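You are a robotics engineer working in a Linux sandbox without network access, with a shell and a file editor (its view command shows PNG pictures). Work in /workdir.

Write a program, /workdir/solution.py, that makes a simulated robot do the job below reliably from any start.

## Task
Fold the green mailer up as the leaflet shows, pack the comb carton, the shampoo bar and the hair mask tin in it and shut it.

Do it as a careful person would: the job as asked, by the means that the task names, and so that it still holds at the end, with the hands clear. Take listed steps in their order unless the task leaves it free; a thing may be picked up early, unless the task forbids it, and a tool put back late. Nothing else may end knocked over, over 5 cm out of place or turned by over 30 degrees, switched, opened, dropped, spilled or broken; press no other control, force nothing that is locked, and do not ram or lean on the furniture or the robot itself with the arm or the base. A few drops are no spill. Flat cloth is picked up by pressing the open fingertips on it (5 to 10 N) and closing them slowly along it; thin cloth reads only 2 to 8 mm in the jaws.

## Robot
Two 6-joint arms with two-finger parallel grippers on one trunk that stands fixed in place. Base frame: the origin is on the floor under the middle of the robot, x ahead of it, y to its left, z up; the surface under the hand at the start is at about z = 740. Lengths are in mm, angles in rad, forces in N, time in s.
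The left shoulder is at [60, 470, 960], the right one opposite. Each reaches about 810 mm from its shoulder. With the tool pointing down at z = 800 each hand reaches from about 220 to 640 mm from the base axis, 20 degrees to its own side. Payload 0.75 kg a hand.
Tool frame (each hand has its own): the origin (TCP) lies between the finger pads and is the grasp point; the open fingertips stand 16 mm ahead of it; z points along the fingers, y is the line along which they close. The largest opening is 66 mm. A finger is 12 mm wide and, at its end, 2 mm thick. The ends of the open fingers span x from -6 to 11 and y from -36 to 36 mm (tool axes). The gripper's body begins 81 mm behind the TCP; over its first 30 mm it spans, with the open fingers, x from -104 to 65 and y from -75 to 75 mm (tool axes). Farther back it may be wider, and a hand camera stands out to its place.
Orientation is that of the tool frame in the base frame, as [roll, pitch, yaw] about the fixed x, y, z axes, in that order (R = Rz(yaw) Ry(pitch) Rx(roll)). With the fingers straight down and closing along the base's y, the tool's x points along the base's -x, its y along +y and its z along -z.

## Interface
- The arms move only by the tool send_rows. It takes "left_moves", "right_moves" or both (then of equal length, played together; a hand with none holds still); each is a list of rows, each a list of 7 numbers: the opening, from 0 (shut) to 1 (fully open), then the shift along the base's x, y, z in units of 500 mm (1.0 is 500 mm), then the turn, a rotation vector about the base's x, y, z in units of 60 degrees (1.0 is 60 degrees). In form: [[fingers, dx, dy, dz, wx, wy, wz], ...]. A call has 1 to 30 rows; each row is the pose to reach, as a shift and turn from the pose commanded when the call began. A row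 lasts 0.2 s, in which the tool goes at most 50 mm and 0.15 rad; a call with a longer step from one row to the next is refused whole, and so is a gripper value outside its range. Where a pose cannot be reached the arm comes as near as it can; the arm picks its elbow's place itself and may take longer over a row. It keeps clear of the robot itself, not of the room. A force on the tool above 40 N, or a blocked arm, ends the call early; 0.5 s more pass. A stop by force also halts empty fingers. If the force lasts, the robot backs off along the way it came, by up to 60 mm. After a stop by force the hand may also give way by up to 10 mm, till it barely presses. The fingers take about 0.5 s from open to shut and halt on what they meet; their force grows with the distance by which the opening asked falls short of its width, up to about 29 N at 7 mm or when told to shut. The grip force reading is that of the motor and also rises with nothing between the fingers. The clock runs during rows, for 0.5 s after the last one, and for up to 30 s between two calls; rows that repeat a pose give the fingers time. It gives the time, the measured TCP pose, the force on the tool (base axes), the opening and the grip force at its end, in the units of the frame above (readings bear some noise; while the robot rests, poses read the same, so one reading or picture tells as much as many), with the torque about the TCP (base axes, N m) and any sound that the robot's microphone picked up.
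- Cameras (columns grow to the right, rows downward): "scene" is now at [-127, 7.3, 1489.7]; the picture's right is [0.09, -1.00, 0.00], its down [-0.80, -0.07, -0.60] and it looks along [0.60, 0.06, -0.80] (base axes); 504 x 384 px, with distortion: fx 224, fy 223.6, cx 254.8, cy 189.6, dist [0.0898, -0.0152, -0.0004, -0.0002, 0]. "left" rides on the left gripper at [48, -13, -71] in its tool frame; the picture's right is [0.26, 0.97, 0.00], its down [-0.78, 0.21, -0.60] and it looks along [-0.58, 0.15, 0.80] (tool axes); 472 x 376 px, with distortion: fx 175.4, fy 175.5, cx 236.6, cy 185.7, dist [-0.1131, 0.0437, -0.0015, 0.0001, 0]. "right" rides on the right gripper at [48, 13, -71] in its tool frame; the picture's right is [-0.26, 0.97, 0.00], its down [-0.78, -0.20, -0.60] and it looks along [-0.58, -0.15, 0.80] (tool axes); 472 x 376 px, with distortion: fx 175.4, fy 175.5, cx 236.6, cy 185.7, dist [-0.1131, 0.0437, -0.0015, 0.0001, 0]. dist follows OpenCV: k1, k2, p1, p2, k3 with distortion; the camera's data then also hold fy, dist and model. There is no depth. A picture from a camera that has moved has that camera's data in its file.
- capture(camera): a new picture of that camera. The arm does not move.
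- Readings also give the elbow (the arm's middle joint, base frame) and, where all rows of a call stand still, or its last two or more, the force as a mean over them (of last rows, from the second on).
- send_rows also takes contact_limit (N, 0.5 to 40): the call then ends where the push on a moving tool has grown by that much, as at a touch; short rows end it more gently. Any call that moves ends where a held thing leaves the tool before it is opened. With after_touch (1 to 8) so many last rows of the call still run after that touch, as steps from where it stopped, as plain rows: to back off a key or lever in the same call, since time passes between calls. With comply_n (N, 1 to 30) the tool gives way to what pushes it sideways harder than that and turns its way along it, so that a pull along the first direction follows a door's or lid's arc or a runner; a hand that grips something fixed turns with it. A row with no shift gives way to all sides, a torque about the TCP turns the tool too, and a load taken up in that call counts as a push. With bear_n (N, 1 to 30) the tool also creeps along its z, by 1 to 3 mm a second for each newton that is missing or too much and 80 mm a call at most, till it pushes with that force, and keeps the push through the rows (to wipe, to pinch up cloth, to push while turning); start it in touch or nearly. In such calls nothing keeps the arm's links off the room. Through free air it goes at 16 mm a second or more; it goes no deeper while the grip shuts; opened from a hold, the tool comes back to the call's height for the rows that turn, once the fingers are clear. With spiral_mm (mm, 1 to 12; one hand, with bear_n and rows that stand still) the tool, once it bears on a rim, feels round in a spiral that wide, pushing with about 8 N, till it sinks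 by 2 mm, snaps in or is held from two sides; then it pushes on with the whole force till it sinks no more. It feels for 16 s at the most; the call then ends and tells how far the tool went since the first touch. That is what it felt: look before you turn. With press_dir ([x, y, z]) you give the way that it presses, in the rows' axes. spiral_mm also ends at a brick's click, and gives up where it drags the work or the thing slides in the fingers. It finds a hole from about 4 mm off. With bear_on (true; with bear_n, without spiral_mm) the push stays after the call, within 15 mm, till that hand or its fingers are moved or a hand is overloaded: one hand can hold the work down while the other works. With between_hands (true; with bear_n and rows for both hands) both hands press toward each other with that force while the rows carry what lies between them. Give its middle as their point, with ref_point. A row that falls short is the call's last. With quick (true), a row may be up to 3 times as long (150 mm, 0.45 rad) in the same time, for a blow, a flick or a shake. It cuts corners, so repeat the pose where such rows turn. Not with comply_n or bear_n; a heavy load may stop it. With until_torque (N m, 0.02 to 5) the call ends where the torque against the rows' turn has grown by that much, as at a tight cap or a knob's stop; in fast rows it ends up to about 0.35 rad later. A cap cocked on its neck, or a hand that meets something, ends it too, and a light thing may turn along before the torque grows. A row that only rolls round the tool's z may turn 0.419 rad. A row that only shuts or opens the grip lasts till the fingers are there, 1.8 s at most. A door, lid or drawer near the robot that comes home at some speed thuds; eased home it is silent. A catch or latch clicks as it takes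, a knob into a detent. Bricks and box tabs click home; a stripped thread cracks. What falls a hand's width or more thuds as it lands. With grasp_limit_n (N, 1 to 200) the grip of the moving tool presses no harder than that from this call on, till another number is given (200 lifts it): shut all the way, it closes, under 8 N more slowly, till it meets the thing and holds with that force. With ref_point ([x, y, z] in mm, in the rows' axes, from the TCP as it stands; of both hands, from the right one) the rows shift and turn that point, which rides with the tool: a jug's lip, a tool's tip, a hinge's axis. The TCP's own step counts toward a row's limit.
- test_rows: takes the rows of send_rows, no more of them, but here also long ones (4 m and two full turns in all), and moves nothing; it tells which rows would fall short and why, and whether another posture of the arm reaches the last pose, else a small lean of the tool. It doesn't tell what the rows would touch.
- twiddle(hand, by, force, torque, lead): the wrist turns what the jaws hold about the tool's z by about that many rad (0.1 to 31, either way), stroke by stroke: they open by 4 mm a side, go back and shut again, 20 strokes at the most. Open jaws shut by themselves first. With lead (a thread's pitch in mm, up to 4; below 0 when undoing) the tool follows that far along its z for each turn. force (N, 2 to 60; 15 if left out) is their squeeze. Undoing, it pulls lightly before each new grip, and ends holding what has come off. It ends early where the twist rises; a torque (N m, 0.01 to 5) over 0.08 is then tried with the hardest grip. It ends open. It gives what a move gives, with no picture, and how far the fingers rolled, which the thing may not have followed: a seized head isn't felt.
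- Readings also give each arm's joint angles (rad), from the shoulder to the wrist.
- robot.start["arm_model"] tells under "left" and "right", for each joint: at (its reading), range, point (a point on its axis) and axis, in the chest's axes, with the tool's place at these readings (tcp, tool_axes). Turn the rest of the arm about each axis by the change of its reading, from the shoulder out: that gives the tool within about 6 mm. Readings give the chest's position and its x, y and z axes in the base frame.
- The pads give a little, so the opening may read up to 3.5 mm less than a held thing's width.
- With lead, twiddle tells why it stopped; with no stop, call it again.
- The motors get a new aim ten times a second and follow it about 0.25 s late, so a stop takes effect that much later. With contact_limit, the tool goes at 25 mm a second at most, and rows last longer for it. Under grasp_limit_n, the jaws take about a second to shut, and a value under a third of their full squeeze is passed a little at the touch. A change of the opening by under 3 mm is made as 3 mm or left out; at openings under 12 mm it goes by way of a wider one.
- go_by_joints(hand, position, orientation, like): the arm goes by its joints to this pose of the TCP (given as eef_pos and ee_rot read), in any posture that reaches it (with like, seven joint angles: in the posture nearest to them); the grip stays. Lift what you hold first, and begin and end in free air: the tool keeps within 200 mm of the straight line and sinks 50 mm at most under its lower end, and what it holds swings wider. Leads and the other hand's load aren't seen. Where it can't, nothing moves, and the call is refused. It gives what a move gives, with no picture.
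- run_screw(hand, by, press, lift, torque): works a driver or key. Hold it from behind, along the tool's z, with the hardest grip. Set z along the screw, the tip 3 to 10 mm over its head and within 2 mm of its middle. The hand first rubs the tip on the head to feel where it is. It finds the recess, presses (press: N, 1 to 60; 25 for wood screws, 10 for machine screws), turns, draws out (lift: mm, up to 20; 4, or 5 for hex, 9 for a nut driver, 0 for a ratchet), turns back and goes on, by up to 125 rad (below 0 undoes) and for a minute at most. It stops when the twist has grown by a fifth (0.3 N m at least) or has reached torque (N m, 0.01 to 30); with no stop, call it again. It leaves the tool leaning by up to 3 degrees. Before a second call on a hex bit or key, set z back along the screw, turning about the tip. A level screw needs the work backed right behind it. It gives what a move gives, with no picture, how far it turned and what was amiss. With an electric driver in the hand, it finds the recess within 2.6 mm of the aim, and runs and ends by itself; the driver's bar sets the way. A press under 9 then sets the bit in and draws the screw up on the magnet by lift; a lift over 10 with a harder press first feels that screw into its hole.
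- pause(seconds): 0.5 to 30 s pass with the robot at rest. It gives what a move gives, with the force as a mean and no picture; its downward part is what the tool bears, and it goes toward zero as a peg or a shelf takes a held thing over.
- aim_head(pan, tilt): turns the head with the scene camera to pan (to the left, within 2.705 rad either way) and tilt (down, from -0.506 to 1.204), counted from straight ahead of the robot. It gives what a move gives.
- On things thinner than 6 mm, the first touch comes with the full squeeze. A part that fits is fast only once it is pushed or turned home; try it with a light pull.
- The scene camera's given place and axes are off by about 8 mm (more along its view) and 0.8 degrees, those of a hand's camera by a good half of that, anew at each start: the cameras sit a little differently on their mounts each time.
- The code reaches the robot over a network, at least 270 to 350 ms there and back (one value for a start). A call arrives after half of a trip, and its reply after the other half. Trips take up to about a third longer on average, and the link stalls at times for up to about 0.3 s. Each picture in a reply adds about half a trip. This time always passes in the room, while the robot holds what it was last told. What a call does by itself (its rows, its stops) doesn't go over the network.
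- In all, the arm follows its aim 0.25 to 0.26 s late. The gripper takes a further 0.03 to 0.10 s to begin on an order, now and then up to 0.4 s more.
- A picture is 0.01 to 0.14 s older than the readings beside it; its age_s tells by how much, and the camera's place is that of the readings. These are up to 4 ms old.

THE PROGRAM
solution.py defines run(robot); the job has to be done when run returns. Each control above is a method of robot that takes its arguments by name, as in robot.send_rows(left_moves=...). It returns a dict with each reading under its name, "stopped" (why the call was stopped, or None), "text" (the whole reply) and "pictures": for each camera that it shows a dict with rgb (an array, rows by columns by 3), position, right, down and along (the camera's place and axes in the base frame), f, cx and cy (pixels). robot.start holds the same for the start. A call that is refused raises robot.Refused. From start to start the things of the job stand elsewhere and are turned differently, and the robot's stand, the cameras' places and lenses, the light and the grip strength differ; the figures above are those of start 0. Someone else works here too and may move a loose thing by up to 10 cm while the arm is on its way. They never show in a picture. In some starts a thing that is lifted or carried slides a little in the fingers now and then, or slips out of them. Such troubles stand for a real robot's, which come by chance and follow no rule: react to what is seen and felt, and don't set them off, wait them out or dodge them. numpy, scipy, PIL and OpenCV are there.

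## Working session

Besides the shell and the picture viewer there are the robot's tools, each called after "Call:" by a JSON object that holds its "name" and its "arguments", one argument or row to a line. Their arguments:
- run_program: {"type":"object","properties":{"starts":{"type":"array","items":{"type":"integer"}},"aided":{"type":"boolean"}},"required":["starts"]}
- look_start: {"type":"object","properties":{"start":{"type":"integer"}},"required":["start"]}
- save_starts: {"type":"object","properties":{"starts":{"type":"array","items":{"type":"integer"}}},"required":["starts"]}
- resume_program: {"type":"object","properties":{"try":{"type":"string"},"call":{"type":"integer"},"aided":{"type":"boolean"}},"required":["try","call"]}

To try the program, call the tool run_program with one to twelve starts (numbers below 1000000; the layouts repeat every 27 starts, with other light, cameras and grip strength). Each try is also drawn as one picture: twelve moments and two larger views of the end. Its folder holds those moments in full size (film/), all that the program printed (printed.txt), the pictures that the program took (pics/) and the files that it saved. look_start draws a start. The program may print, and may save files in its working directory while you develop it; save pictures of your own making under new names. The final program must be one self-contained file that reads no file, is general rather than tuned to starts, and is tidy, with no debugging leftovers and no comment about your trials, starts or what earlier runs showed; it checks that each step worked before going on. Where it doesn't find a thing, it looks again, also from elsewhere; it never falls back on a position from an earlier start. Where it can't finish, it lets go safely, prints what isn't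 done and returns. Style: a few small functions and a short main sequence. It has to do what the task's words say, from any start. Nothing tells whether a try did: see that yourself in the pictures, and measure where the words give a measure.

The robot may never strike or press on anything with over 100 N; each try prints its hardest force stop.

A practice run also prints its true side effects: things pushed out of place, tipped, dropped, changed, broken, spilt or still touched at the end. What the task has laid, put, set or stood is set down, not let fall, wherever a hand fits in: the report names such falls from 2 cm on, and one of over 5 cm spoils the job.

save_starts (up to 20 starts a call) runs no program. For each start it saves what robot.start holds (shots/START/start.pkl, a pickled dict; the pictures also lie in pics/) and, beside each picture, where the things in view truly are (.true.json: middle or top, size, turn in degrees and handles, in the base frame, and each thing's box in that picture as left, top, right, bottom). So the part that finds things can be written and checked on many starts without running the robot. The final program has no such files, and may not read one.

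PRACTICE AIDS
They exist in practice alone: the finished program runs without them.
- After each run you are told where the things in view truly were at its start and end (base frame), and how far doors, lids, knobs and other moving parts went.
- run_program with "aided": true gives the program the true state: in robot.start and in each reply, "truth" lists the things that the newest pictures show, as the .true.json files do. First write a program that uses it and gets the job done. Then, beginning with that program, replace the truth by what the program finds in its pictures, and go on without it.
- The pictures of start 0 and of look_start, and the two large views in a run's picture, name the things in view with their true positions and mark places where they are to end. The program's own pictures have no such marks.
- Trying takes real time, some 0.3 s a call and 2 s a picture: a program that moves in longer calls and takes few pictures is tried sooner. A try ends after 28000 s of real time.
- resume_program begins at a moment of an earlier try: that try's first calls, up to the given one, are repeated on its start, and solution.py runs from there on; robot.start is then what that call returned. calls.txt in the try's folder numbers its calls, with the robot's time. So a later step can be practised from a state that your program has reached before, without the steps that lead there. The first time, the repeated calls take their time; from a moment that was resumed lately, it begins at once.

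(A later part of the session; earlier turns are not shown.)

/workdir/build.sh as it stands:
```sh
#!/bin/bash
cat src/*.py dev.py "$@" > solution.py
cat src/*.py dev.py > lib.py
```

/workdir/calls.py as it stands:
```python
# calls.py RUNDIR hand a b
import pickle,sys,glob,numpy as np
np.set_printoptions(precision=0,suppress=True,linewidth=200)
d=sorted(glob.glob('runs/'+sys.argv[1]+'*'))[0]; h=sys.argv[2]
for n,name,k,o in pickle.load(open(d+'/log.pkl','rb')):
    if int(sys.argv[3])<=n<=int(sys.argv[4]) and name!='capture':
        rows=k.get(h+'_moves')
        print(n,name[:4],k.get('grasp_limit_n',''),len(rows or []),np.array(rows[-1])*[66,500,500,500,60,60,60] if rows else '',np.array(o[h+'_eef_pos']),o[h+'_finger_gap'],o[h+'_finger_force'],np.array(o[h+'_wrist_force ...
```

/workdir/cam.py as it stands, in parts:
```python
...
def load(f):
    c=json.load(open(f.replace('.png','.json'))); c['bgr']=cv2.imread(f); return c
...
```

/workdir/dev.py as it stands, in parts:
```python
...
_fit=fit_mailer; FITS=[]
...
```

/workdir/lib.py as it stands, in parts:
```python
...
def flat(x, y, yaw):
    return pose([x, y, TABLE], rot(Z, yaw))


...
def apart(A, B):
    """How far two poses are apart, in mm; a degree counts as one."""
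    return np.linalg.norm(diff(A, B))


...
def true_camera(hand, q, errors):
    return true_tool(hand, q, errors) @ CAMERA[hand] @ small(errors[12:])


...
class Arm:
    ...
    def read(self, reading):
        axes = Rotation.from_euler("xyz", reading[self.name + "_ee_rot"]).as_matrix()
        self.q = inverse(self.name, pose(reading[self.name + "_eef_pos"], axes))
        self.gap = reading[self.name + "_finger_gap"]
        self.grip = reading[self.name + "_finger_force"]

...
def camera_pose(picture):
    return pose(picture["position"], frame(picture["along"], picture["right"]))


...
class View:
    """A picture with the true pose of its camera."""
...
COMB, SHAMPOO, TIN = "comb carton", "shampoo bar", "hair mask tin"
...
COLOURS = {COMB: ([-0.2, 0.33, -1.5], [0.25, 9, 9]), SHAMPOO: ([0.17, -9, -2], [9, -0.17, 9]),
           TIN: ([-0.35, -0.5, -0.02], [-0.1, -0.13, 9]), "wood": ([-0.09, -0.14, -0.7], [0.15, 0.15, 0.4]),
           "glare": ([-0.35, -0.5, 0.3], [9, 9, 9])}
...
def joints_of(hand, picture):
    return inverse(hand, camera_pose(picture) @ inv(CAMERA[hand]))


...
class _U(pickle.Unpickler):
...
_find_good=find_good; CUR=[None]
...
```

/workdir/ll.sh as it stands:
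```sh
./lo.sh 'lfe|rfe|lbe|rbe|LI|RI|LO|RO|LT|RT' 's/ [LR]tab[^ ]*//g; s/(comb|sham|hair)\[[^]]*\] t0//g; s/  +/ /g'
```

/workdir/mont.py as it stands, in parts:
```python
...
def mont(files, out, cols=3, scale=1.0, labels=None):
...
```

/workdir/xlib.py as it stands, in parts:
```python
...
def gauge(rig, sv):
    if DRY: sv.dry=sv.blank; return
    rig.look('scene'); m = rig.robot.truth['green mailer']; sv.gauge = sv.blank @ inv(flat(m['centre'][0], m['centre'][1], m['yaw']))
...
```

Call:
{"name": "run_program", "arguments": {
  "starts": [116,127,128,129,130,131,132],
  "aided": true
}}

```text
start 116: the program ran to its end; ended at 903 s after 303 calls; force stops 0; side effects: none; picture: runs/087_start116/film.png
truly, at the start (base frame, mm): green mailer middle [353.0, -99.0, 741.0], turned -116.0 degrees; comb carton middle [586.0, 181.0, 748.0], turned -138.0 degrees; green mailer inside top [357.0, -101.0, 743.0], turned -116.0 degrees; shampoo bar middle [316.0, 224.0, 750.0], turned 36.0 degrees; hair mask tin middle [472.0, 226.0, 749.0], turned 7.0 degrees; green mailer left inner wall middle [445.0, 85.0, 741.0], turned to 0.0 degrees (shut 90.0, open 0.0); green mailer front wall middle [269.0, -57.0, 741.0], turned to 0.0 degrees (shut 90.0, open 0.0); green mailer left outer wall middle [411.0, 16.0, 741.0], turned to -0.0 degrees (shut 90.0, open 0.0); green mailer back wall middle [438.0, -141.0, 741.0], turned to -0.0 degrees (shut 90.0, open 0.0); green mailer left front ear middle [322.0, 46.0, 741.0], turned to -0.0 degrees (shut 90.0, open 0.0); green mailer left wall top middle [428.0, 51.0, 741.0], turned to 0.0 degrees (shut 90.0, open 0.0); green mailer left back ear middle [488.0, -36.0, 741.0], turned to 0.0 degrees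 (shut 90.0, open 0.0); green mailer right outer wall middle [296.0, -215.0, 741.0], turned to -0.0 degrees (shut 90.0, open 0.0); green mailer right front ear middle [218.0, -162.0, 741.0], turned to -0.0 degrees (shut 90.0, open 0.0); green mailer right back ear middle [385.0, -245.0, 741.0], turned to 0.0 degrees (shut 90.0, open 0.0); green mailer right wall top middle [278.0, -249.0, 741.0], turned to 0.0 degrees (shut 90.0, open 0.0)
truly, at the end (base frame, mm): green mailer middle [427.0, -26.0, 741.0], turned -82.0 degrees; comb carton middle [422.0, -29.0, 751.0], turned 98.0 degrees; green mailer inside top [431.0, -25.0, 743.0], turned -82.0 degrees; shampoo bar middle [426.0, -27.0, 769.0], turned 8.0 degrees; hair mask tin middle [426.0, -27.0, 788.0], turned -46.0 degrees; green mailer left wall top middle [415.0, 64.0, 813.0], turned to 87.7 degrees (shut 90.0, open 0.0); green mailer left lid wing middle [452.0, 56.0, 871.0], turned to 99.1 degrees (shut 90.0, open 0.0); green mailer left outer wall middle [415.0, 67.0, 777.0], turned to 89.6 degrees (shut 90.0, open 0.0); green mailer left inner wall middle [416.0, 60.0, 778.0], turned to 91.7 degrees (shut 90.0, open 0.0); green mailer lid middle [488.0, -17.0, 870.0], turned to -1.1 degrees (shut 90.0, open 0.0); green mailer front wall middle [369.0, -33.0, 777.0], turned to 89.5 degrees (shut 90.0, open 0.0); green mailer tuck flap middle [462.0, -21.0, 943.0], turned to 62.7 degrees (shut 90.0, open 0.0); green mailer back wall middle [486.0, -18.0, 777.0], turned to 89.5 degrees (shut 90.0, open 0.0); green mailer right lid wing middle [472.0, -98.0, 871.0], turned to 98.7 degrees (shut 90.0, open 0.0); green mailer right wall top middle [439.0, -115.0, 813.0], turned to 89.9 degrees (shut 90.0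, open 0.0); green mailer right inner wall middle [439.0, -111.0, 778.0], turned to 89.5 degrees (shut 90.0, open 0.0)
truly, parts that move: green mailer left inner wall turns from 90 (shut) to 0 (open) degrees: 0 at the start, 0 to 109.4 on the way, 91.7 at the end; green mailer front wall turns from 90 (shut) to 0 (open) degrees: 0 at the start, 0 to 150.5 on the way, 89.5 at the end; green mailer left outer wall turns from 90 (shut) to 0 (open) degrees: -0 at the start, -0 to 90.3 on the way, 89.6 at the end; green mailer back wall turns from 90 (shut) to 0 (open) degrees: -0 at the start, -0.5 to 92.3 on the way, 89.5 at the end; green mailer left front ear turns from 90 (shut) to 0 (open) degrees: -0 at the start, -39.8 to 122.3 on the way, 89.5 at the end; green mailer left wall top turns from 90 (shut) to 0 (open) degrees: 0 at the start, 0 to 96.4 on the way, 87.7 at the end; green mailer left back ear turns from 90 (shut) to 0 (open) degrees: 0 at the start, 0 to 103.3 on the way, 89.5 at the end; green mailer right outer wall turns from 90 (shut) to 0 (open) degrees: -0 at the start, -0.1 to 90.3 on the way, 89.6 at the end

start 127: the program ran to its end; ended at 467 s after 179 calls; force stops 0; side effects: order box right back ear is still touched; picture: runs/087_start127/film.png
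truly, at the start (base frame, mm): green mailer middle [269.0, -62.0, 741.0], turned -91.0 degrees; comb carton middle [595.0, 198.0, 748.0], turned -150.0 degrees; green mailer inside top [273.0, -62.0, 743.0], turned -91.0 degrees; shampoo bar middle [368.0, 247.0, 750.0], turned -87.0 degrees; hair mask tin middle [466.0, 175.0, 749.0], turned -77.0 degrees; green mailer back wall middle [364.0, -63.0, 741.0], turned to -0.0 degrees (shut 90.0, open 0.0); green mailer left inner wall middle [272.0, 144.0, 741.0], turned to 0.0 degrees (shut 90.0, open 0.0); green mailer right back ear middle [360.0, -179.0, 741.0], turned to 0.0 degrees (shut 90.0, open 0.0); green mailer left wall top middle [271.0, 106.0, 741.0], turned to 0.0 degrees (shut 90.0, open 0.0); green mailer right outer wall middle [267.0, -191.0, 741.0], turned to -0.0 degrees (shut 90.0, open 0.0); green mailer lid middle [456.0, -64.0, 741.0], turned to -0.0 degrees (shut 90.0, open 0.0); green mailer left back ear middle [364.0, 53.0, 741.0], turned to 0.0 degrees (shut 90.0, open 0.0); green mailer right lid wing middle [455.0, -173.0, 741.0], turned to 0.0 degrees (shut 90.0, open 0.0); green mailer right wall top middle [267.0, -230.0, 741.0], turned to 0.0 degrees (shut 90.0, open 0.0); green mailer left outer wall middle [271.0, 67.0, 741.0], turned to -0.0 degrees (shut 90.0, open 0.0); green mailer front wall middle [175.0, -61.0, 741.0], turned to -0.0 degrees (shut 90.0, open 0.0)
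truly, at the end (base frame, mm): green mailer middle [374.0, -67.0, 741.0], turned -116.0 degrees; comb carton middle [333.0, -776.0, 748.0], turned 59.0 degrees; green mailer inside top [378.0, -69.0, 743.0], turned -116.0 degrees; shampoo bar middle [465.0, -644.0, 750.0], turned -160.0 degrees; hair mask tin middle [339.0, -645.0, 749.0], turned -157.0 degrees; green mailer left wall top middle [413.0, 14.0, 813.0], turned to 87.0 degrees (shut 90.0, open 0.0); green mailer right back ear middle [365.0, -160.0, 775.0], turned to 94.7 degrees (shut 90.0, open 0.0); green mailer right outer wall middle [318.0, -183.0, 742.0], turned to 0.4 degrees (shut 90.0, open 0.0); green mailer left inner wall middle [411.0, 10.0, 778.0], turned to 92.4 degrees (shut 90.0, open 0.0); green mailer left outer wall middle [414.0, 17.0, 777.0], turned to 89.9 degrees (shut 90.0, open 0.0); green mailer left front ear middle [383.0, 29.0, 776.0], turned to 89.6 degrees (shut 90.0, open 0.0); green mailer left back ear middle [442.0, 0.0, 775.0], turned to 89.8 degrees (shut 90.0, open 0.0); green mailer right wall top middle [301.0, -219.0, 742.0], turned to 0.0 degrees (shut 90.0, open 0.0); green mailer left lid wing middle [473.0, 6.0, 870.0], turned to -1.0 degrees (shut 90.0, open 0.0); green mailer right front ear middle [257.0, -133.0, 775.0], turned to -39.0 degrees (shut 90.0, open 0.0); green mailer back wall middle [426.0, -93.0, 777.0], turned to 91.1 degrees (shut 90.0, open 0.0)
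truly, parts that move: green mailer back wall turns from 90 (shut) to 0 (open) degrees: -0 at the start, -0.6 to 92.3 on the way, 91.1 at the end; green mailer left inner wall turns from 90 (shut) to 0 (open) degrees: 0 at the start, 0 to 108.2 on the way, 92.4 at the end; green mailer right back ear turns from 90 (shut) to 0 (open) degrees: 0 at the start, 0 to 95.5 on the way, 94.7 at the end; green mailer left wall top turns from 90 (shut) to 0 (open) degrees: 0 at the start, 0 to 97.1 on the way, 87 at the end; green mailer right outer wall turns from 90 (shut) to 0 (open) degrees: -0 at the start, -0.3 to 0.5 on the way, 0.4 at the end; green mailer lid turns from 90 (shut) to 0 (open) degrees: -0 at the start, -0.2 to 1.1 on the way, -0.2 at the end; green mailer left back ear turns from 90 (shut) to 0 (open) degrees: 0 at the start, 0 to 109.6 on the way, 89.8 at the end; green mailer right lid wing turns from 90 (shut) to 0 (open) degrees: 0 at the start, 0 to 0.5 on the way, 0.4 at the end

start 128: the program ran to its end; ended at 962 s after 319 calls; force stops 0; side effects: none; picture: runs/087_start128/film.png
truly, at the start (base frame, mm): green mailer middle [360.0, -157.0, 741.0], turned -111.0 degrees; comb carton middle [654.0, 185.0, 748.0], turned 158.0 degrees; green mailer inside top [364.0, -159.0, 743.0], turned -111.0 degrees; shampoo bar middle [408.0, 214.0, 750.0], turned -66.0 degrees; hair mask tin middle [491.0, 164.0, 749.0], turned 5.0 degrees; green mailer front wall middle [272.0, -123.0, 741.0], turned to 0.0 degrees (shut 90.0, open 0.0); green mailer left front ear middle [315.0, -15.0, 741.0], turned to -0.0 degrees (shut 90.0, open 0.0); green mailer left outer wall middle [406.0, -37.0, 741.0], turned to -0.0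 degrees (shut 90.0, open 0.0); green mailer right front ear middle [231.0, -232.0, 741.0], turned to -0.0 degrees (shut 90.0, open 0.0); green mailer left wall top middle [420.0, -1.0, 741.0], turned to 0.0 degrees (shut 90.0, open 0.0); green mailer left inner wall middle [434.0, 35.0, 741.0], turned to 0.0 degrees (shut 90.0, open 0.0); green mailer right outer wall middle [313.0, -278.0, 741.0], turned to -0.0 degrees (shut 90.0, open 0.0); green mailer back wall middle [448.0, -191.0, 741.0], turned to -0.0 degrees (shut 90.0, open 0.0); green mailer left back ear middle [489.0, -82.0, 741.0], turned to 0.0 degrees (shut 90.0, open 0.0); green mailer right wall top middle [299.0, -314.0, 741.0], turned to 0.0 degrees (shut 90.0, open 0.0); green mailer right back ear middle [405.0, -299.0, 741.0], turned to 0.0 degrees (shut 90.0, open 0.0)
truly, at the end (base frame, mm): shampoo bar middle [378.0, 100.0, 765.0], turned 27.0 degrees; green mailer left wall top middle [316.0, 178.0, 813.0], turned to 89.6 degrees (shut 90.0, open 0.0); green mailer left lid wing middle [320.0, 166.0, 793.0], turned to 98.6 degrees (shut 90.0, open 0.0); green mailer left outer wall middle [314.0, 181.0, 777.0], turned to 89.6 degrees (shut 90.0, open 0.0); green mailer lid middle [358.0, 98.0, 819.0], turned to 82.7 degrees (shut 90.0, open 0.0); green mailer tuck flap middle [307.0, 72.0, 794.0], turned to 96.1 degrees (shut 90.0, open 0.0); green mailer front wall middle [303.0, 70.0, 777.0], turned to 89.6 degrees (shut 90.0, open 0.0); green mailer right wall top middle [397.0, 17.0, 812.0], turned to 90.6 degrees (shut 90.0, open 0.0); green mailer right outer wall middle [399.0, 14.0, 777.0], turned to 89.6 degrees (shut 90.0, open 0.0)
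truly, parts that move: green mailer front wall turns from 90 (shut) to 0 (open) degrees: 0 at the start, 0 to 157.8 on the way, 89.6 at the end; green mailer left front ear turns from 90 (shut) to 0 (open) degrees: -0 at the start, -64.8 to 127.3 on the way, 89.6 at the end; green mailer left outer wall turns from 90 (shut) to 0 (open) degrees: -0 at the start, -0 to 90.4 on the way, 89.6 at the end; green mailer right front ear turns from 90 (shut) to 0 (open) degrees: -0 at the start, -64.8 to 123.1 on the way, 89.5 at the end; green mailer left wall top turns from 90 (shut) to 0 (open) degrees: 0 at the start, 0 to 97.4 on the way, 89.6 at the end; green mailer left inner wall turns from 90 (shut) to 0 (open) degrees: 0 at the start, 0 to 106.4 on the way, 89.8 at the end; green mailer right outer wall turns from 90 (shut) to 0 (open) degrees: -0 at the start, -0.1 to 90.3 on the way, 89.6 at the end; green mailer back wall turns from 90 (shut) to 0 (open) degrees: -0 at the start, -0.3 to 92.3 on the way, 90.3 at the end

start 129: the program ran to its end; ended at 6 s after 5 calls; force stops 0; side effects: none; picture: runs/087_start129/film.png
truly, at the start (base frame, mm): green mailer middle [357.0, -160.0, 741.0], turned -104.0 degrees; comb carton middle [633.0, 69.0, 748.0], turned -169.0 degrees; green mailer inside top [361.0, -161.0, 743.0], turned -104.0 degrees; shampoo bar middle [480.0, 189.0, 750.0], turned -168.0 degrees; hair mask tin middle [510.0, 90.0, 749.0], turned -63.0 degrees; green mailer front wall middle [266.0, -138.0, 741.0], turned to 0.0 degrees (shut 90.0, open 0.0); green mailer left inner wall middle [406.0, 40.0, 741.0], turned to 0.0 degrees (shut 90.0, open 0.0); green mailer left front ear middle [295.0, -25.0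, 741.0], turned to -0.0 degrees (shut 90.0, open 0.0); green mailer left outer wall middle [388.0, -35.0, 741.0], turned to -0.0 degrees (shut 90.0, open 0.0); green mailer back wall middle [449.0, -183.0, 741.0], turned to -0.0 degrees (shut 90.0, open 0.0); green mailer left wall top middle [397.0, 3.0, 741.0], turned to 0.0 degrees (shut 90.0, open 0.0); green mailer right front ear middle [239.0, -251.0, 741.0], turned to -0.0 degrees (shut 90.0, open 0.0); green mailer right outer wall middle [326.0, -286.0, 741.0], turned to -0.0 degrees (shut 90.0, open 0.0); green mailer left back ear middle [475.0, -70.0, 741.0], turned to 0.0 degrees (shut 90.0, open 0.0); green mailer right back ear middle [420.0, -296.0, 741.0], turned to 0.0 degrees (shut 90.0, open 0.0); green mailer right wall top middle [317.0, -323.0, 741.0], turned to 0.0 degrees (shut 90.0, open 0.0)
truly, at the end (base frame, mm): green mailer middle [357.0, -160.0, 741.0], turned -104.0 degrees; comb carton middle [633.0, 69.0, 748.0], turned -169.0 degrees; green mailer inside top [361.0, -161.0, 743.0], turned -104.0 degrees; shampoo bar middle [480.0, 189.0, 750.0], turned -168.0 degrees; hair mask tin middle [510.0, 90.0, 749.0], turned -63.0 degrees; green mailer right wall top middle [317.0, -323.0, 741.0], turned to 0.0 degrees (shut 90.0, open 0.0); green mailer right inner wall middle [308.0, -361.0, 741.0], turned to 0.0 degrees (shut 90.0, open 0.0); green mailer right outer wall middle [326.0, -286.0, 741.0], turned to -0.0 degrees (shut 90.0, open 0.0); green mailer right back ear middle [420.0, -296.0, 741.0], turned to 0.0 degrees (shut 90.0, open 0.0); green mailer right front ear middle [239.0, -251.0, 741.0], turned to -0.0 degrees (shut 90.0, open 0.0); green mailer right lid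 wing middle [513.0, -311.0, 741.0], turned to 0.0 degrees (shut 90.0, open 0.0); green mailer back wall middle [449.0, -183.0, 741.0], turned to -0.0 degrees (shut 90.0, open 0.0); green mailer front wall middle [266.0, -138.0, 741.0], turned to 0.0 degrees (shut 90.0, open 0.0); green mailer lid middle [539.0, -205.0, 741.0], turned to -0.0 degrees (shut 90.0, open 0.0); green mailer left back ear middle [475.0, -70.0, 741.0], turned to 0.0 degrees (shut 90.0, open 0.0); green mailer left inner wall middle [406.0, 40.0, 741.0], turned to 0.0 degrees (shut 90.0, open 0.0)
truly, parts that move: green mailer front wall turns from 90 (shut) to 0 (open) degrees: 0 at the start, 0 to 0 on the way, 0 at the end; green mailer left inner wall turns from 90 (shut) to 0 (open) degrees: 0 at the start, 0 to 0 on the way, 0 at the end; green mailer left front ear turns from 90 (shut) to 0 (open) degrees: -0 at the start, -0 to -0 on the way, -0 at the end; green mailer left outer wall turns from 90 (shut) to 0 (open) degrees: -0 at the start, -0 to -0 on the way, -0 at the end; green mailer back wall turns from 90 (shut) to 0 (open) degrees: -0 at the start, -0 to -0 on the way, -0 at the end; green mailer left wall top turns from 90 (shut) to 0 (open) degrees: 0 at the start, 0 to 0 on the way, 0 at the end; green mailer right front ear turns from 90 (shut) to 0 (open) degrees: -0 at the start, -0 to -0 on the way, -0 at the end; green mailer right outer wall turns from 90 (shut) to 0 (open) degrees: -0 at the start, -0 to -0 on the way, -0 at the end

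start 130: the program ran to its end; ended at 976 s after 335 calls; force stops 0; side effects: none; picture: runs/087_start130/film.png
truly, at the start (base frame, mm): green mailer middle [311.0, -141.0, 741.0], turned -66.0 degrees; comb carton middle [583.0, 125.0, 748.0], turned 166.0 degrees; green mailer inside top [315.0, -139.0, 743.0], turned -66.0 degrees; shampoo bar middle [318.0, 187.0, 750.0], turned -94.0 degrees; hair mask tin middle [464.0, 178.0, 749.0], turned 67.0 degrees; green mailer left outer wall middle [260.0, -23.0, 741.0], turned to -0.0 degrees (shut 90.0, open 0.0); green mailer left back ear middle [350.0, 3.0, 741.0], turned to 0.0 degrees (shut 90.0, open 0.0); green mailer left inner wall middle [229.0, 48.0, 741.0], turned to 0.0 degrees (shut 90.0, open 0.0); green mailer left wall top middle [244.0, 13.0, 741.0], turned to 0.0 degrees (shut 90.0, open 0.0); green mailer left front ear middle [179.0, -71.0, 741.0], turned to -0.0 degrees (shut 90.0, open 0.0); green mailer left lid wing middle [440.0, 34.0, 741.0], turned to 0.0 degrees (shut 90.0, open 0.0); green mailer front wall middle [225.0, -178.0, 741.0], turned to 0.0 degrees (shut 90.0, open 0.0); green mailer back wall middle [398.0, -103.0, 741.0], turned to -0.0 degrees (shut 90.0, open 0.0); green mailer right outer wall middle [363.0, -259.0, 741.0], turned to -0.0 degrees (shut 90.0, open 0.0); green mailer right front ear middle [272.0, -285.0, 741.0], turned to -0.0 degrees (shut 90.0, open 0.0); green mailer lid middle [483.0, -66.0, 741.0], turned to -0.0 degrees (shut 90.0, open 0.0)
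truly, at the end (base frame, mm): green mailer right wall top middle [437.0, -117.0, 813.0], turned to 90.2 degrees (shut 90.0, open 0.0); green mailer right outer wall middle [437.0, -120.0, 777.0], turned to 89.6 degrees (shut 90.0, open 0.0); green mailer left wall top middle [406.0, 61.0, 813.0], turned to 88.3 degrees (shut 90.0, open 0.0); green mailer left outer wall middle [405.0, 64.0, 777.0], turned to 89.6 degrees (shut 90.0, open 0.0); green mailer left inner wall middle [406.0, 57.0, 778.0], turned to 91.1 degrees (shut 90.0, open 0.0); green mailer front wall middle [363.0, -38.0, 777.0], turned to 89.3 degrees (shut 90.0, open 0.0); green mailer lid middle [421.0, -28.0, 810.0], turned to 91.2 degrees (shut 90.0, open 0.0)
truly, parts that move: green mailer left outer wall turns from 90 (shut) to 0 (open) degrees: -0 at the start, -0 to 90.3 on the way, 89.6 at the end; green mailer left back ear turns from 90 (shut) to 0 (open) degrees: 0 at the start, 0 to 106.1 on the way, 89.5 at the end; green mailer left inner wall turns from 90 (shut) to 0 (open) degrees: 0 at the start, 0 to 109.8 on the way, 91.1 at the end; green mailer left wall top turns from 90 (shut) to 0 (open) degrees: 0 at the start, 0 to 96 on the way, 88.3 at the end; green mailer left front ear turns from 90 (shut) to 0 (open) degrees: -0 at the start, -70 to 122.7 on the way, 89.5 at the end; green mailer left lid wing turns from 90 (shut) to 0 (open) degrees: 0 at the start, -0.5 to 172 on the way, 98.7 at the end; green mailer front wall turns from 90 (shut) to 0 (open) degrees: 0 at the start, 0 to 159 on the way, 89.3 at the end; green mailer back wall turns from 90 (shut) to 0 (open) degrees: -0 at the start, -0.4 to 92.4 on the way, 89.5 at the end

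start 131: the program ran to its end; ended at 941 s after 322 calls; force stops 0; side effects: none; picture: runs/087_start131/film.png
truly, at the start (base frame, mm): green mailer middle [327.0, -110.0, 741.0], turned -129.0 degrees; comb carton middle [572.0, 154.0, 748.0], turned -85.0 degrees; green mailer inside top [330.0, -113.0, 743.0], turned -129.0 degrees; shampoo bar middle [420.0, 163.0, 750.0], turned 152.0 degrees; hair mask tin middle [317.0, 179.0, 749.0], turned -165.0 degrees; green mailer back wall middle [400.0, -170.0, 741.0], turned to -0.0 degrees (shut 90.0, open 0.0); green mailer front wall middle [254.0, -51.0, 741.0], turned to 0.0 degrees (shut 90.0, open 0.0); green mailer left outer wall middle [408.0, -10.0, 741.0], turned to -0.0 degrees (shut 90.0, open 0.0); green mailer left back ear middle [472.0, -79.0, 741.0], turned to 0.0 degrees (shut 90.0, open 0.0); green mailer left front ear middle [328.0, 39.0, 741.0], turned to -0.0 degrees (shut 90.0, open 0.0); green mailer right outer wall middle [245.0, -210.0, 741.0], turned to -0.0 degrees (shut 90.0, open 0.0); green mailer left wall top middle [433.0, 20.0, 741.0], turned to 0.0 degrees (shut 90.0, open 0.0); green mailer right back ear middle [325.0, -259.0, 741.0], turned to 0.0 degrees (shut 90.0, open 0.0); green mailer right front ear middle [181.0, -142.0, 741.0], turned to -0.0 degrees (shut 90.0, open 0.0); green mailer right wall top middle [220.0, -240.0, 741.0], turned to 0.0 degrees (shut 90.0, open 0.0); green mailer lid middle [472.0, -229.0, 741.0], turned to -0.0 degrees (shut 90.0, open 0.0)
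truly, at the end (base frame, mm): green mailer right wall top middle [442.0, -121.0, 813.0], turned to 89.4 degrees (shut 90.0, open 0.0); green mailer right outer wall middle [443.0, -124.0, 777.0], turned to 89.6 degrees (shut 90.0, open 0.0); green mailer right inner wall middle [442.0, -117.0, 778.0], turned to 90.0 degrees (shut 90.0, open 0.0); green mailer left wall top middle [426.0, 59.0, 812.0], turned to 91.9 degrees (shut 90.0, open 0.0); green mailer left outer wall middle [426.0, 62.0, 777.0], turned to 89.6 degrees (shut 90.0, open 0.0); green mailer left inner wall middle [426.0, 55.0, 777.0], turned to 87.5 degrees (shut 90.0, open 0.0); green mailer lid middle [434.0, -31.0, 810.0], turned to 91.2 degrees (shut 90.0, open 0.0); green mailer front wall middle [375.0, -36.0, 777.0], turned to 89.3 degrees (shut 90.0, open 0.0)
truly, parts that move: green mailer back wall turns from 90 (shut) to 0 (open) degrees: -0 at the start, -0.2 to 92.4 on the way, 91.1 at the end; green mailer front wall turns from 90 (shut) to 0 (open) degrees: 0 at the start, 0 to 159.5 on the way, 89.3 at the end; green mailer left outer wall turns from 90 (shut) to 0 (open) degrees: -0 at the start, -0 to 90.3 on the way, 89.6 at the end; green mailer left back ear turns from 90 (shut) to 0 (open) degrees: 0 at the start, 0 to 106.4 on the way, 89.5 at the end; green mailer left front ear turns from 90 (shut) to 0 (open) degrees: -0 at the start, -71.6 to 117 on the way, 89.5 at the end; green mailer right outer wall turns from 90 (shut) to 0 (open) degrees: -0 at the start, -0.3 to 90.3 on the way, 89.6 at the end; green mailer left wall top turns from 90 (shut) to 0 (open) degrees: 0 at the start, 0 to 92.9 on the way, 91.9 at the end; green mailer right back ear turns from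 90 (shut) to 0 (open) degrees: 0 at the start, 0 to 161 on the way, 89.5 at the end

start 132: the program ran to its end; ended at 890 s after 296 calls; force stops 0; side effects: none; picture: runs/087_start132/film.png
truly, at the start (base frame, mm): green mailer middle [289.0, -205.0, 741.0], turned -112.0 degrees; comb carton middle [524.0, -18.0, 748.0], turned -133.0 degrees; green mailer inside top [292.0, -206.0, 743.0], turned -112.0 degrees; shampoo bar middle [303.0, 149.0, 750.0], turned -119.0 degrees; hair mask tin middle [417.0, 211.0, 749.0], turned 124.0 degrees; green mailer left inner wall middle [368.0, -14.0, 741.0], turned to 0.0 degrees (shut 90.0, open 0.0); green mailer back wall middle [376.0, -241.0, 741.0], turned to -0.0 degrees (shut 90.0, open 0.0); green mailer left wall top middle [353.0, -50.0, 741.0], turned to 0.0 degrees (shut 90.0, open 0.0); green mailer left back ear middle [419.0, -133.0, 741.0], turned to 0.0 degrees (shut 90.0, open 0.0); green mailer lid middle [462.0, -276.0, 741.0], turned to -0.0 degrees (shut 90.0, open 0.0); green mailer right back ear middle [330.0, -348.0, 741.0], turned to 0.0 degrees (shut 90.0, open 0.0); green mailer left outer wall middle [338.0, -86.0, 741.0], turned to -0.0 degrees (shut 90.0, open 0.0); green mailer left front ear middle [247.0, -62.0, 741.0], turned to -0.0 degrees (shut 90.0, open 0.0); green mailer right outer wall middle [239.0, -324.0, 741.0], turned to -0.0 degrees (shut 90.0, open 0.0); green mailer left lid wing middle [503.0, -176.0, 741.0], turned to 0.0 degrees (shut 90.0, open 0.0); green mailer front wall middle [202.0, -169.0, 741.0], turned to 0.0 degrees (shut 90.0, open 0.0)
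truly, at the end (base frame, mm): green mailer right wall top middle [428.0, -122.0, 813.0], turned to 89.7 degrees (shut 90.0, open 0.0); green mailer right outer wall middle [428.0, -125.0, 777.0], turned to 89.6 degrees (shut 90.0, open 0.0); green mailer left wall top middle [408.0, 57.0, 813.0], turned to 88.5 degrees (shut 90.0, open 0.0); green mailer left outer wall middle [408.0, 61.0, 777.0], turned to 89.6 degrees (shut 90.0, open 0.0); green mailer lid middle [418.0, -32.0, 810.0], turned to 91.2 degrees (shut 90.0, open 0.0); green mailer front wall middle [359.0, -39.0, 777.0], turned to 89.3 degrees (shut 90.0, open 0.0)
truly, parts that move: green mailer left inner wall turns from 90 (shut) to 0 (open) degrees: 0 at the start, 0 to 110.7 on the way, 91 at the end; green mailer back wall turns from 90 (shut) to 0 (open) degrees: -0 at the start, -0.5 to 92.4 on the way, 90 at the end; green mailer left wall top turns from 90 (shut) to 0 (open) degrees: 0 at the start, 0 to 96.3 on the way, 88.5 at the end; green mailer left back ear turns from 90 (shut) to 0 (open) degrees: 0 at the start, 0 to 107 on the way, 89.5 at the end; green mailer lid turns from 90 (shut) to 0 (open) degrees: -0 at the start, -2.1 to 91.2 on the way, 91.2 at the end; green mailer right back ear turns from 90 (shut) to 0 (open) degrees: 0 at the start, 0 to 162 on the way, 89.6 at the end; green mailer left outer wall turns from 90 (shut) to 0 (open) degrees: -0 at the start, -0 to 90.3 on the way, 89.6 at the end; green mailer left front ear turns from 90 (shut) to 0 (open) degrees: -0 at the start, -61.9 to 122.9 on the way, 89.5 at the end
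```

```bash
cd /workdir; python3 an.py
```

```text
087_start116 ph:_ ph:_ ph:20 rfw:59 rfw:90 fls:92/90 fbe:102/86 fls:81/_ {170 mv14 fit0.72 err0} ls:63/_ ls:80/_ fbe:89/89 ls:89/66 ls:89/81 {244 mv12 fit0.52 err1} sb:-1/62/99/98 comb[2 -5 11] t0 sham[0 -1 29] t0 hair[0 -1 48] t0 
  EXC the right hand cannot reach [468. -28. 999.] [('g', 1749), ('shut', 1600), ('<genexpr>', 1600), ('g', 1749), ('shut_lid', 1582), ('steer_tuck', 1756), ('g', 1749), ('steer_tuck', 1564), ('travel', 883), ('go', 281)]
   clicks ['177', '177', '223', '223'] ['fold_wing right@282', 'fold_wing left@293', 'shut_lid@297', 'steer_tuck@303']
087_start127 
  [79] comb carton NOT SEEN
   ph:_ ph:20 rfw:66 rfw:93 fls:92/92 fbe:100/89 fls:81/90 ls:67/_ {173 mv1 fit0.49 err2} ls:80/_ {176 mv0 fit0.49 err1} 
  EXC it found no way there; nothing moved [('g', 1749), ('fold_left_side', 1208), ('g', 1749), ('press_side', 1191), ('run', 306), ('send', 333), ('command', 268), ('<genexpr>', 268), ('<genexpr>', 268), ('place', 261), ('call', 1653), ('call', 68), ('_answer',
   clicks ['169', '169'] ['fold_front_ear left@144', 'curl_side left@156', 'lock_side left@157', 'press_side left@173'] [177] ['left hand out of reach, approached as far as the arm can: row 5 (row 5: the arm would meet the other arm; short by 15.0 mm and 0.035 rad)']
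087_start128 ph:_ ph:20 rfw:63 rfw:91 fls:92/91 fbe:105/88 fls:81/92 ls:64/_ {172 mv4 fit0.47 err2} ls:80/_ {175 mv0 fit0.47 err2} fbe:89/89 ls:91/70 ls:90/81 {253 mv12 fit0.69 err2} sb:-1/63/98/98 comb[0 -6 11] t0 sham[0 -2 29] t0 hair[0 0 48] t0 s:73/114 {315 mv130 fit0.66 err?} A+.01 e:82/96/89/90/89/90/98/_ 960s clicks ['168', '168', '221', '221'] 
087_start129 
  EXC 1.0015151515151515 is not a number from 0 to 1 [('newjob', 1729), ('__init__', 852), ('calibrate', 818), ('look_round', 793), ('look', 360), ('run', 306), ('send', 323), ('call', 1653), ('call', 68), ('_answer', 54)]
   clicks [] []
087_start130 
  [62] hair mask tin NOT SEEN
   
  [63] hair mask tin NOT SEEN
   
  [75] hair mask tin NOT SEEN
   
  [76] hair mask tin NOT SEEN
   
  [80] hair mask tin NOT SEEN
   ph:_ ph:18 rfw:64 rfw:92 fls:92/91 fbe:106/88 fls:81/91 ls:68/_ ls:81/_ fbe:89/90 ls:89/70 ls:89/81 
  [262] hair mask tin NOT SEEN
   
  [263] hair mask tin NOT SEEN
   
  [267] hair mask tin NOT SEEN
   
  [268] hair mask tin NOT SEEN
   
  [272] hair mask tin NOT SEEN
   
  [273] hair mask tin NOT SEEN
   sb:-1/63/98/99 comb[1 -4 11] t0 sham[0 0 29] t0 hair[0 3 48] t0 s:71/112 e:91/88/89/_/88/90/_/_ 975s clicks ['180', '180', '224', '224'] 
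087_start131 ph:_ ph:19 {124 mv4 fit0.76 err5} rfw:64 rfw:92 fls:92/92 fbe:106/87 fls:81/91 ls:67/_ ls:80/_ fbe:89/90 ls:88/67 ls:88/79 {249 mv13 fit0.58 err1} sb:_/62/99/98 comb[-1 -8 11] t0 sham[0 0 29] t0 hair[0 0 48] t0 s:71/107 e:91/88/89/_/91/89/_/_ 939s clicks ['180', '180', '230', '230'] 
087_start132 ph:_ ph:20 rfw:63 rfw:91 fls:92/91 fbe:106/88 fls:82/90 ls:68/_ {158 mv1 fit0.48 err2} ls:80/_ {161 mv0 fit0.47 err2} fbe:89/90 ls:90/69 ls:90/80 {223 mv14 fit0.59 err2} {282 mv4 fit0.46 err1} sb:-1/63/98/98 comb[2 -8 11] t0 sham[1 1 29] t0 hair[1 1 48] t0 s:70/114 {292 mv4 fit0.63 err5} e:91/88/89/_/88/89/_/_ 889s clicks ['154', '154', '202', '202'] 
```

```bash
cd /workdir; sed -n '/>> shut_lid/,$p' runs/087_start128/out.txt | grep -v KEPT | sed -E 's/ (lfe|rfe|lbe|rbe|LI|RI|LO|RO|LT|RT)-?[0-9]+//g; s/ [LR]tab[^ ]*//g; s/(comb|sham|hair)\[[^]]*\] t0//g; s/\[ +/[/g; s/  +/ /g' | cut -c1-200; for s in 130 131 132; do grep -h 'steered' runs/087_start$s/out.txt | sed -E 's/.*\| l/l/; s/  +/ /g'; done; python3 calls.py 087_start128 left 304 315 | cut -c1-160; ls runs/087_start128/pics | tail -22 | grep png; ls runs/087_start130/pics | grep png | sed -n '18,40p' | tr '\n' ' '
```

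```text
>> shut_lid
 [301] moved [-2.8 2. -0.6] fit0.55 err[1.3 0.3 0.1] tuck 61(63) lid 0(-1)
[301 908s] steady_box box[420, -25, 741] -83 t0 | F89 B90 lid-1 lw98 rw98 tuck63 | l [-85 -27 108] e[0 0 0] F[-9 8 4] g0
>> steer_tuck
[306 928s] steered box[421, -24, 741] -83 t0 | F89 lid73 lw98 rw98 tuck114 | l [-90 -26 71] e[-1 -1 -2] F[-2 1 12] g0 | r [8 -29 89] e[0 -6 -8] F[-1 2 8] g41
>> press_lid
 [315] moved [-130.1 -48.3 19.9] fit0.66 lid 91(83) tuck 89(96) ALT +0.01 lid48 tuck62
[315 951s] shut_lid box[356, 97, 741] -63 t0? | F89 B90 lid82 lw98 tuck96 | l [-92 43 123] e[0 0 0] F[5 -3 4] g66
[319 960s] end box[356, 97, 741] -63 t0? | F89 B90 lid82 lw98 tuck96 sham[7 20 25] t21
l [-91 -25 72] e[-2 -1 0] F[ 0 0 13] g0 | r [ 10 -27 90] e[ 2 -4 -7] F[1 3 8] g39
l [-90 -26 76] e[-1 -1 3] F[ 2 -1 15] g0 | r [ 9 -30 89] e[ 1 -6 -8] F[-3 0 6] g38
l [-91 -25 75] e[-2 0 2] F[ 2 -3 13] g0 | r [ 9 -28 93] e[ 0 -5 -4] F[-1 2 8] g38
304 send  16 [0. 0. 0. 0. 0. 0. 0.] [390.  72. 830.] 0.0 16.3 [-2.  1. 12.] 
307 send  30 [ 0. -5. 63. 82. -2. -2. -0.] [387. 123. 871.] 0.0 17.0 [ 0.  1. -2.] stopped in row 4 (right hand): the held thing left the tool;
308 go_b  0  [391. 118. 870.] 0.0 16.4 [-12.  19.   5.] 
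309 go_b  0  [391. 115. 872.] 0.0 16.8 [-8. 13.  4.] 
310 send  30 [ 0. -6. 35. 26.  0.  0. -0.] [383. 142. 886.] 0.0 16.6 [ 9. -5. -9.] 
311 send  30 [ 66. -24.  23. -18.  -9.  31.  12.] [360. 163. 885.] 66.0 0.0 [ 4. -2.  5.] 
312 send  15 [ 66.   4.  55. -11. -26.  50.  24.] [363. 218. 876.] 66.0 0.0 [ 5. -3.  4.] 
340_right.png
351_left.png
352_right.png
356_left.png
357_scene.png
364_left.png
365_right.png
366_scene.png
368_scene.png
369_left.png
370_right.png
049_left.png 051_scene.png 052_scene.png 053_scene.png 054_scene.png 055_scene.png 056_scene.png 059_left.png 071_right.png 081_left.png 083_scene.png 085_scene.png 087_left.png 097_right.png 098_scene.png 100_scene.png 102_right.png 103_scene.png 105_right.png 116_left.png 127_right.png 136_left.png 137_right.png 
```

```bash
cd /workdir; grep -n 'hair mask' runs/087_start130/out.txt | cut -c1-120; cat mont.py
```

```text
6:   [42] hair mask tin  err[-3.9  2.8] 0
9:   [62] hair mask tin NOT SEEN
10:   [63] hair mask tin NOT SEEN
11:   [65] hair mask tin moved [0. 0.] err[-3.9  2.8] 0
12:   [67] hair mask tin moved [ 1. -4.] err[-2.9 -1.2] 0
13:   [75] hair mask tin NOT SEEN
14:   [76] hair mask tin NOT SEEN
15:   [78] hair mask tin moved [0.3 3.3] err[-1.6  3.4] 0
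16:   [80] hair mask tin NOT SEEN
17:   [81] hair mask tin moved [0.4 2. ] err[-1.2  5.4] 0
18:   [83] hair mask tin moved [-0.3 -3.6] err[-1.5  1.8] 0
115:>> pack_good hair mask tin
117:   [262] hair mask tin NOT SEEN
118:   [263] hair mask tin NOT SEEN
119:   [265] hair mask tin moved [-1.3 -3. ] err[ 2.3 -2.5] 0
120:   [267] hair mask tin NOT SEEN
121:   [268] hair mask tin NOT SEEN
122:   [270] hair mask tin moved [0. 0.] err[ 2.3 -2.5] 0
123:   [272] hair mask tin NOT SEEN
124:   [273] hair mask tin NOT SEEN
125:   [275] hair mask tin moved [0.  0.6] err[ 2.3 -1.9] 0
126:   [277] hair mask tin moved [-0.4  4.6] err[1.9 2.7] 0
import sys, cv2, numpy as np
def mont(files, out, cols=3, scale=1.0, labels=None):
    ims=[]
    for i,f in enumerate(files):
        im=cv2.imread(f) if isinstance(f,str) else f
        if scale!=1: im=cv2.resize(im,None,fx=scale,fy=scale,interpolation=cv2.INTER_CUBIC if scale>1 else cv2.INTER_AREA)
        im=im.copy()
        lab=labels[i] if labels else (f[-28:] if isinstance(f,str) else str(i))
        cv2.putText(im,lab,(3,12),cv2.FONT_HERSHEY_SIMPLEX,0.45,(0,255,255),1)
        ims.append(im)
    h=max(i.shape[0] for i in ims); w=max(i.shape[1] for i in ims)
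    rows=(len(ims)+cols-1)//cols
    M=np.zeros((rows*h,cols*w,3),np.uint8)
    for k,im in enumerate(ims):
        M[k//cols*h:k//cols*h+im.shape[0],k%cols*w:k%cols*w+im.shape[1]]=im
    cv2.imwrite(out,M)
if __name__=='__main__':
    mont(sys.argv[4:],sys.argv[1],int(sys.argv[2]),float(sys.argv[3]))
```

```bash
cd /workdir; P=runs/087_start130/pics; ls $P | grep png | awk -F_ '$1>300 && $1<345' | tr '\n' ' '; python3 - <<'EOF'
import pickle,cv2,numpy as np
from mont import mont
L={n:(name,k,o) for n,name,k,o in pickle.load(open('runs/087_start130/log.pkl','rb'))}
ims=[];lab=[]
for n in (62,63,67,75,262,277):
    p=list(L[n][2]['pictures'].values())[0]; ims.append(np.ascontiguousarray(p['rgb'][...,::-1])); lab.append(str(n))
mont(ims,'v/a.png',3,0.9,lab)
EOF
python3 mont.py v/b.png 3 0.9 runs/087_start128/pics/{351_left,356_left,364_left}.png
```

```text
306_right.png 307_scene.png 309_scene.png 311_right.png 312_scene.png 314_scene.png 316_right.png 317_scene.png 319_scene.png 321_right.png 326_left.png 327_right.png 336_left.png 337_right.png 
```

View /workdir/v/a.png

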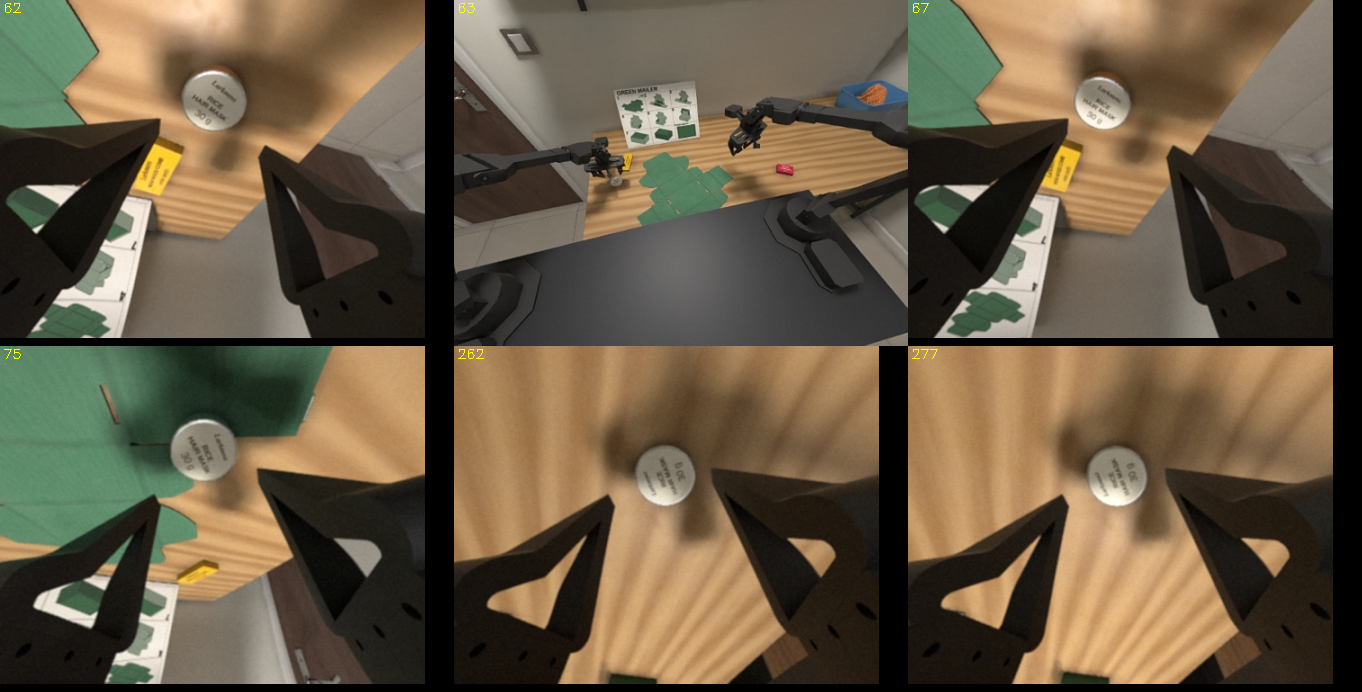

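View /workdir/v/b.png

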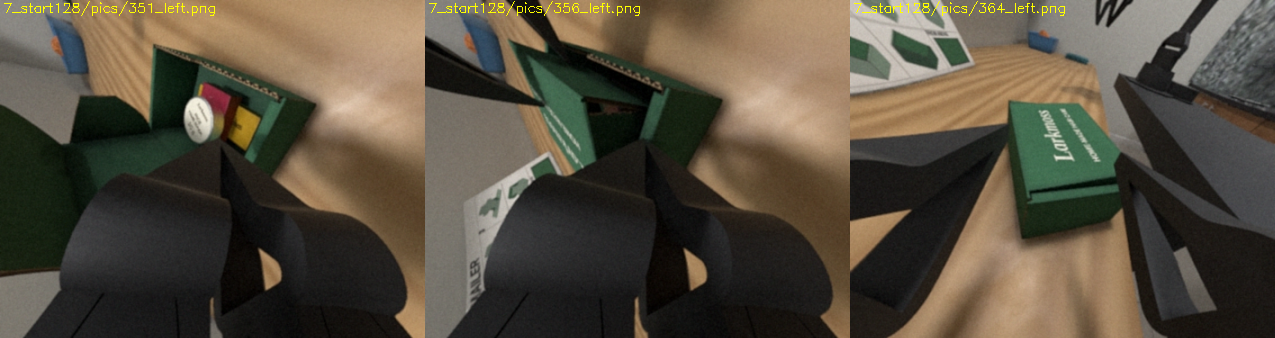

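```bash
cd /workdir; ./build.sh; cat > t6.py <<'EOF'
exec(open('lib.py').read())
import glob,io
def load(d):
    S=pickle.load(open(d+'/states.pkl','rb')); L={n:(name,k,o) for n,name,k,o in pickle.load(open(d+'/log.pkl','rb'))}
    return {n:_U(io.BytesIO(b)).load() for n,b in S.items()},L
def shot(j,L,n):
    cam=L[n][1]['camera']; p=L[n][2]['pictures'][cam]; p={**p,'rgb':p['rgb']*j.rig.gains[cam]}
    return (p, j.head_error@camera_pose(p) if cam=='scene' else true_camera(cam,joints_of(cam,p),j.rig[cam].errors)),cam
if __name__=='__main__':
  res={}
  for d in sorted(glob.glob('runs/08[07]_*')):
    S,L=load(d)
    if not S: continue
    j=S[min(S)]['j']
    for l in open(d+'/out.txt'):
        m=re.match(r'   \[(\d+)\] hair mask tin',l)
        if not m: continue
        n=int(m[1]); sh,cam=shot(j,L,n); t=[t for t in L[n][2]['truth'] if t['name']==TIN]
        if not t: continue
        G=j.gauge@flat(*t[0]['centre'][:2],0); row=[]
        for low in (-0.02,-0.3,-0.6,-0.9):
            COLOURS[TIN][0][2]=low
            F=_find_good(TIN,*sh) if cam=='scene' else _find_good(TIN,*sh,G[:2,3],(140,140))
            row.append(-1 if F is None else round(float(np.linalg.norm(F[:2,3]-G[:2,3])),1))
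        res.setdefault(cam=='scene',[]).append(row)
        if min(row)<0 or max(row)>7: print(d[5:],n,cam,row)
  for k,v in res.items(): v=np.array(v); print(k,len(v),(v<0).sum(0),[round(c[c>=0].mean(),1) for c in v.T])
EOF
time python3 t6.py
```

```text
080_start116 261 right [9.3, 9.3, 9.5, 9.5]
087_start116 262 right [8.9, 8.5, 8.8, 8.8]
087_start130 63 scene [-1, 3.9, 5.7, 5.7]
087_start130 75 right [-1, 0.9, 1.2, 1.5]
087_start130 76 scene [-1, 3.3, 4.2, 4.3]
087_start130 80 right [-1, 1.8, 1.6, 1.9]
087_start130 262 right [-1, 2.3, 2.0, 2.0]
087_start130 263 scene [-1, 3.3, 3.0, 3.0]
087_start130 267 right [-1, 2.4, 2.2, 2.2]
087_start130 268 scene [-1, 3.0, 2.5, 2.5]
087_start130 272 right [-1, 2.4, 2.0, 2.0]
087_start130 273 scene [-1, 2.9, 1.8, 1.8]
087_start131 42 scene [9.8, 9.6, 9.6, 9.6]
True 23 [5 0 0 0] [np.float64(4.4), np.float64(4.1), np.float64(4.1), np.float64(4.2)]
False 43 [5 0 0 0] [np.float64(3.0), np.float64(2.7), np.float64(2.7), np.float64(2.7)]
real	0m11.770s
user	0m10.566s
sys	0m0.846s
```

```bash
cd /workdir; cat > t7.py <<'EOF'
s=open('t6.py').read(); exec(s[:s.index("if __name__")])
for d in sorted(glob.glob('runs/08[07]_*')):
    S,L=load(d); T=open(d+'/out.txt').read().splitlines()
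    for i,l in enumerate(T):
        m=re.match(r'   \[(\d+)\] moved.* lid \d+\((\S+)\) tuck.*ALT',l)
        if not m: continue
        n=int(m[1]); j=S[max(k for k in S if k<n)]['j']
        while L[n-2][0]=='capture': n-=1
        views=[View(*shot(j,L,k)[0]) for k in (n-1,n)]
        t=[t for k in range(n-1,max(L)+1) for t in L[k][2].get('truth') or [] if t['name']=='green mailer']
        box=j.gauge@flat(*t[0]['centre'][:2],t[0]['yaw']) if t and apart(j.box,j.gauge@flat(*t[0]['centre'][:2],t[0]['yaw']))>30 else j.box
        o=[]
        for a0,tk,db in ((91,89,3),(91,89,8),(85,94,8),(50,60,10)):
            B,A,sh=_fit(views,box,{**j.angles,'lid':a0,'tuck':tk},{'lid':db,**({'tuck':10} if a0==50 else {})}); o.append('%.0f/%.2f'%(A['lid'],sh))
        print(d[5:],n,'true',m[2],*o)
EOF
python3 t7.py
```

```text
080_start116 312 true 52 91/0.59 93/0.59 82/0.56 55/0.77
080_start116 321 true 51 91/0.44 90/0.43 82/0.42 54/0.70
080_start122 306 true 91 91/0.74 91/0.74 90/0.74 43/0.65
080_start123 302 true 91 91/0.72 91/0.72 89/0.71 45/0.67
080_start124 301 true 91 91/0.65 91/0.65 90/0.65 45/0.61
080_start125 290 true 91 91/0.67 92/0.67 90/0.67 46/0.61
080_start126 308 true 91 91/0.67 92/0.67 90/0.67 43/0.65
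087_start128 314 true 83 91/0.12 84/0.14 84/0.13 48/0.12
087_start130 331 true 91 91/0.59 91/0.59 90/0.59 43/0.59
087_start131 318 true 91 91/0.65 92/0.65 90/0.65 44/0.58
087_start132 292 true 91 91/0.63 92/0.63 90/0.63 41/0.61
```

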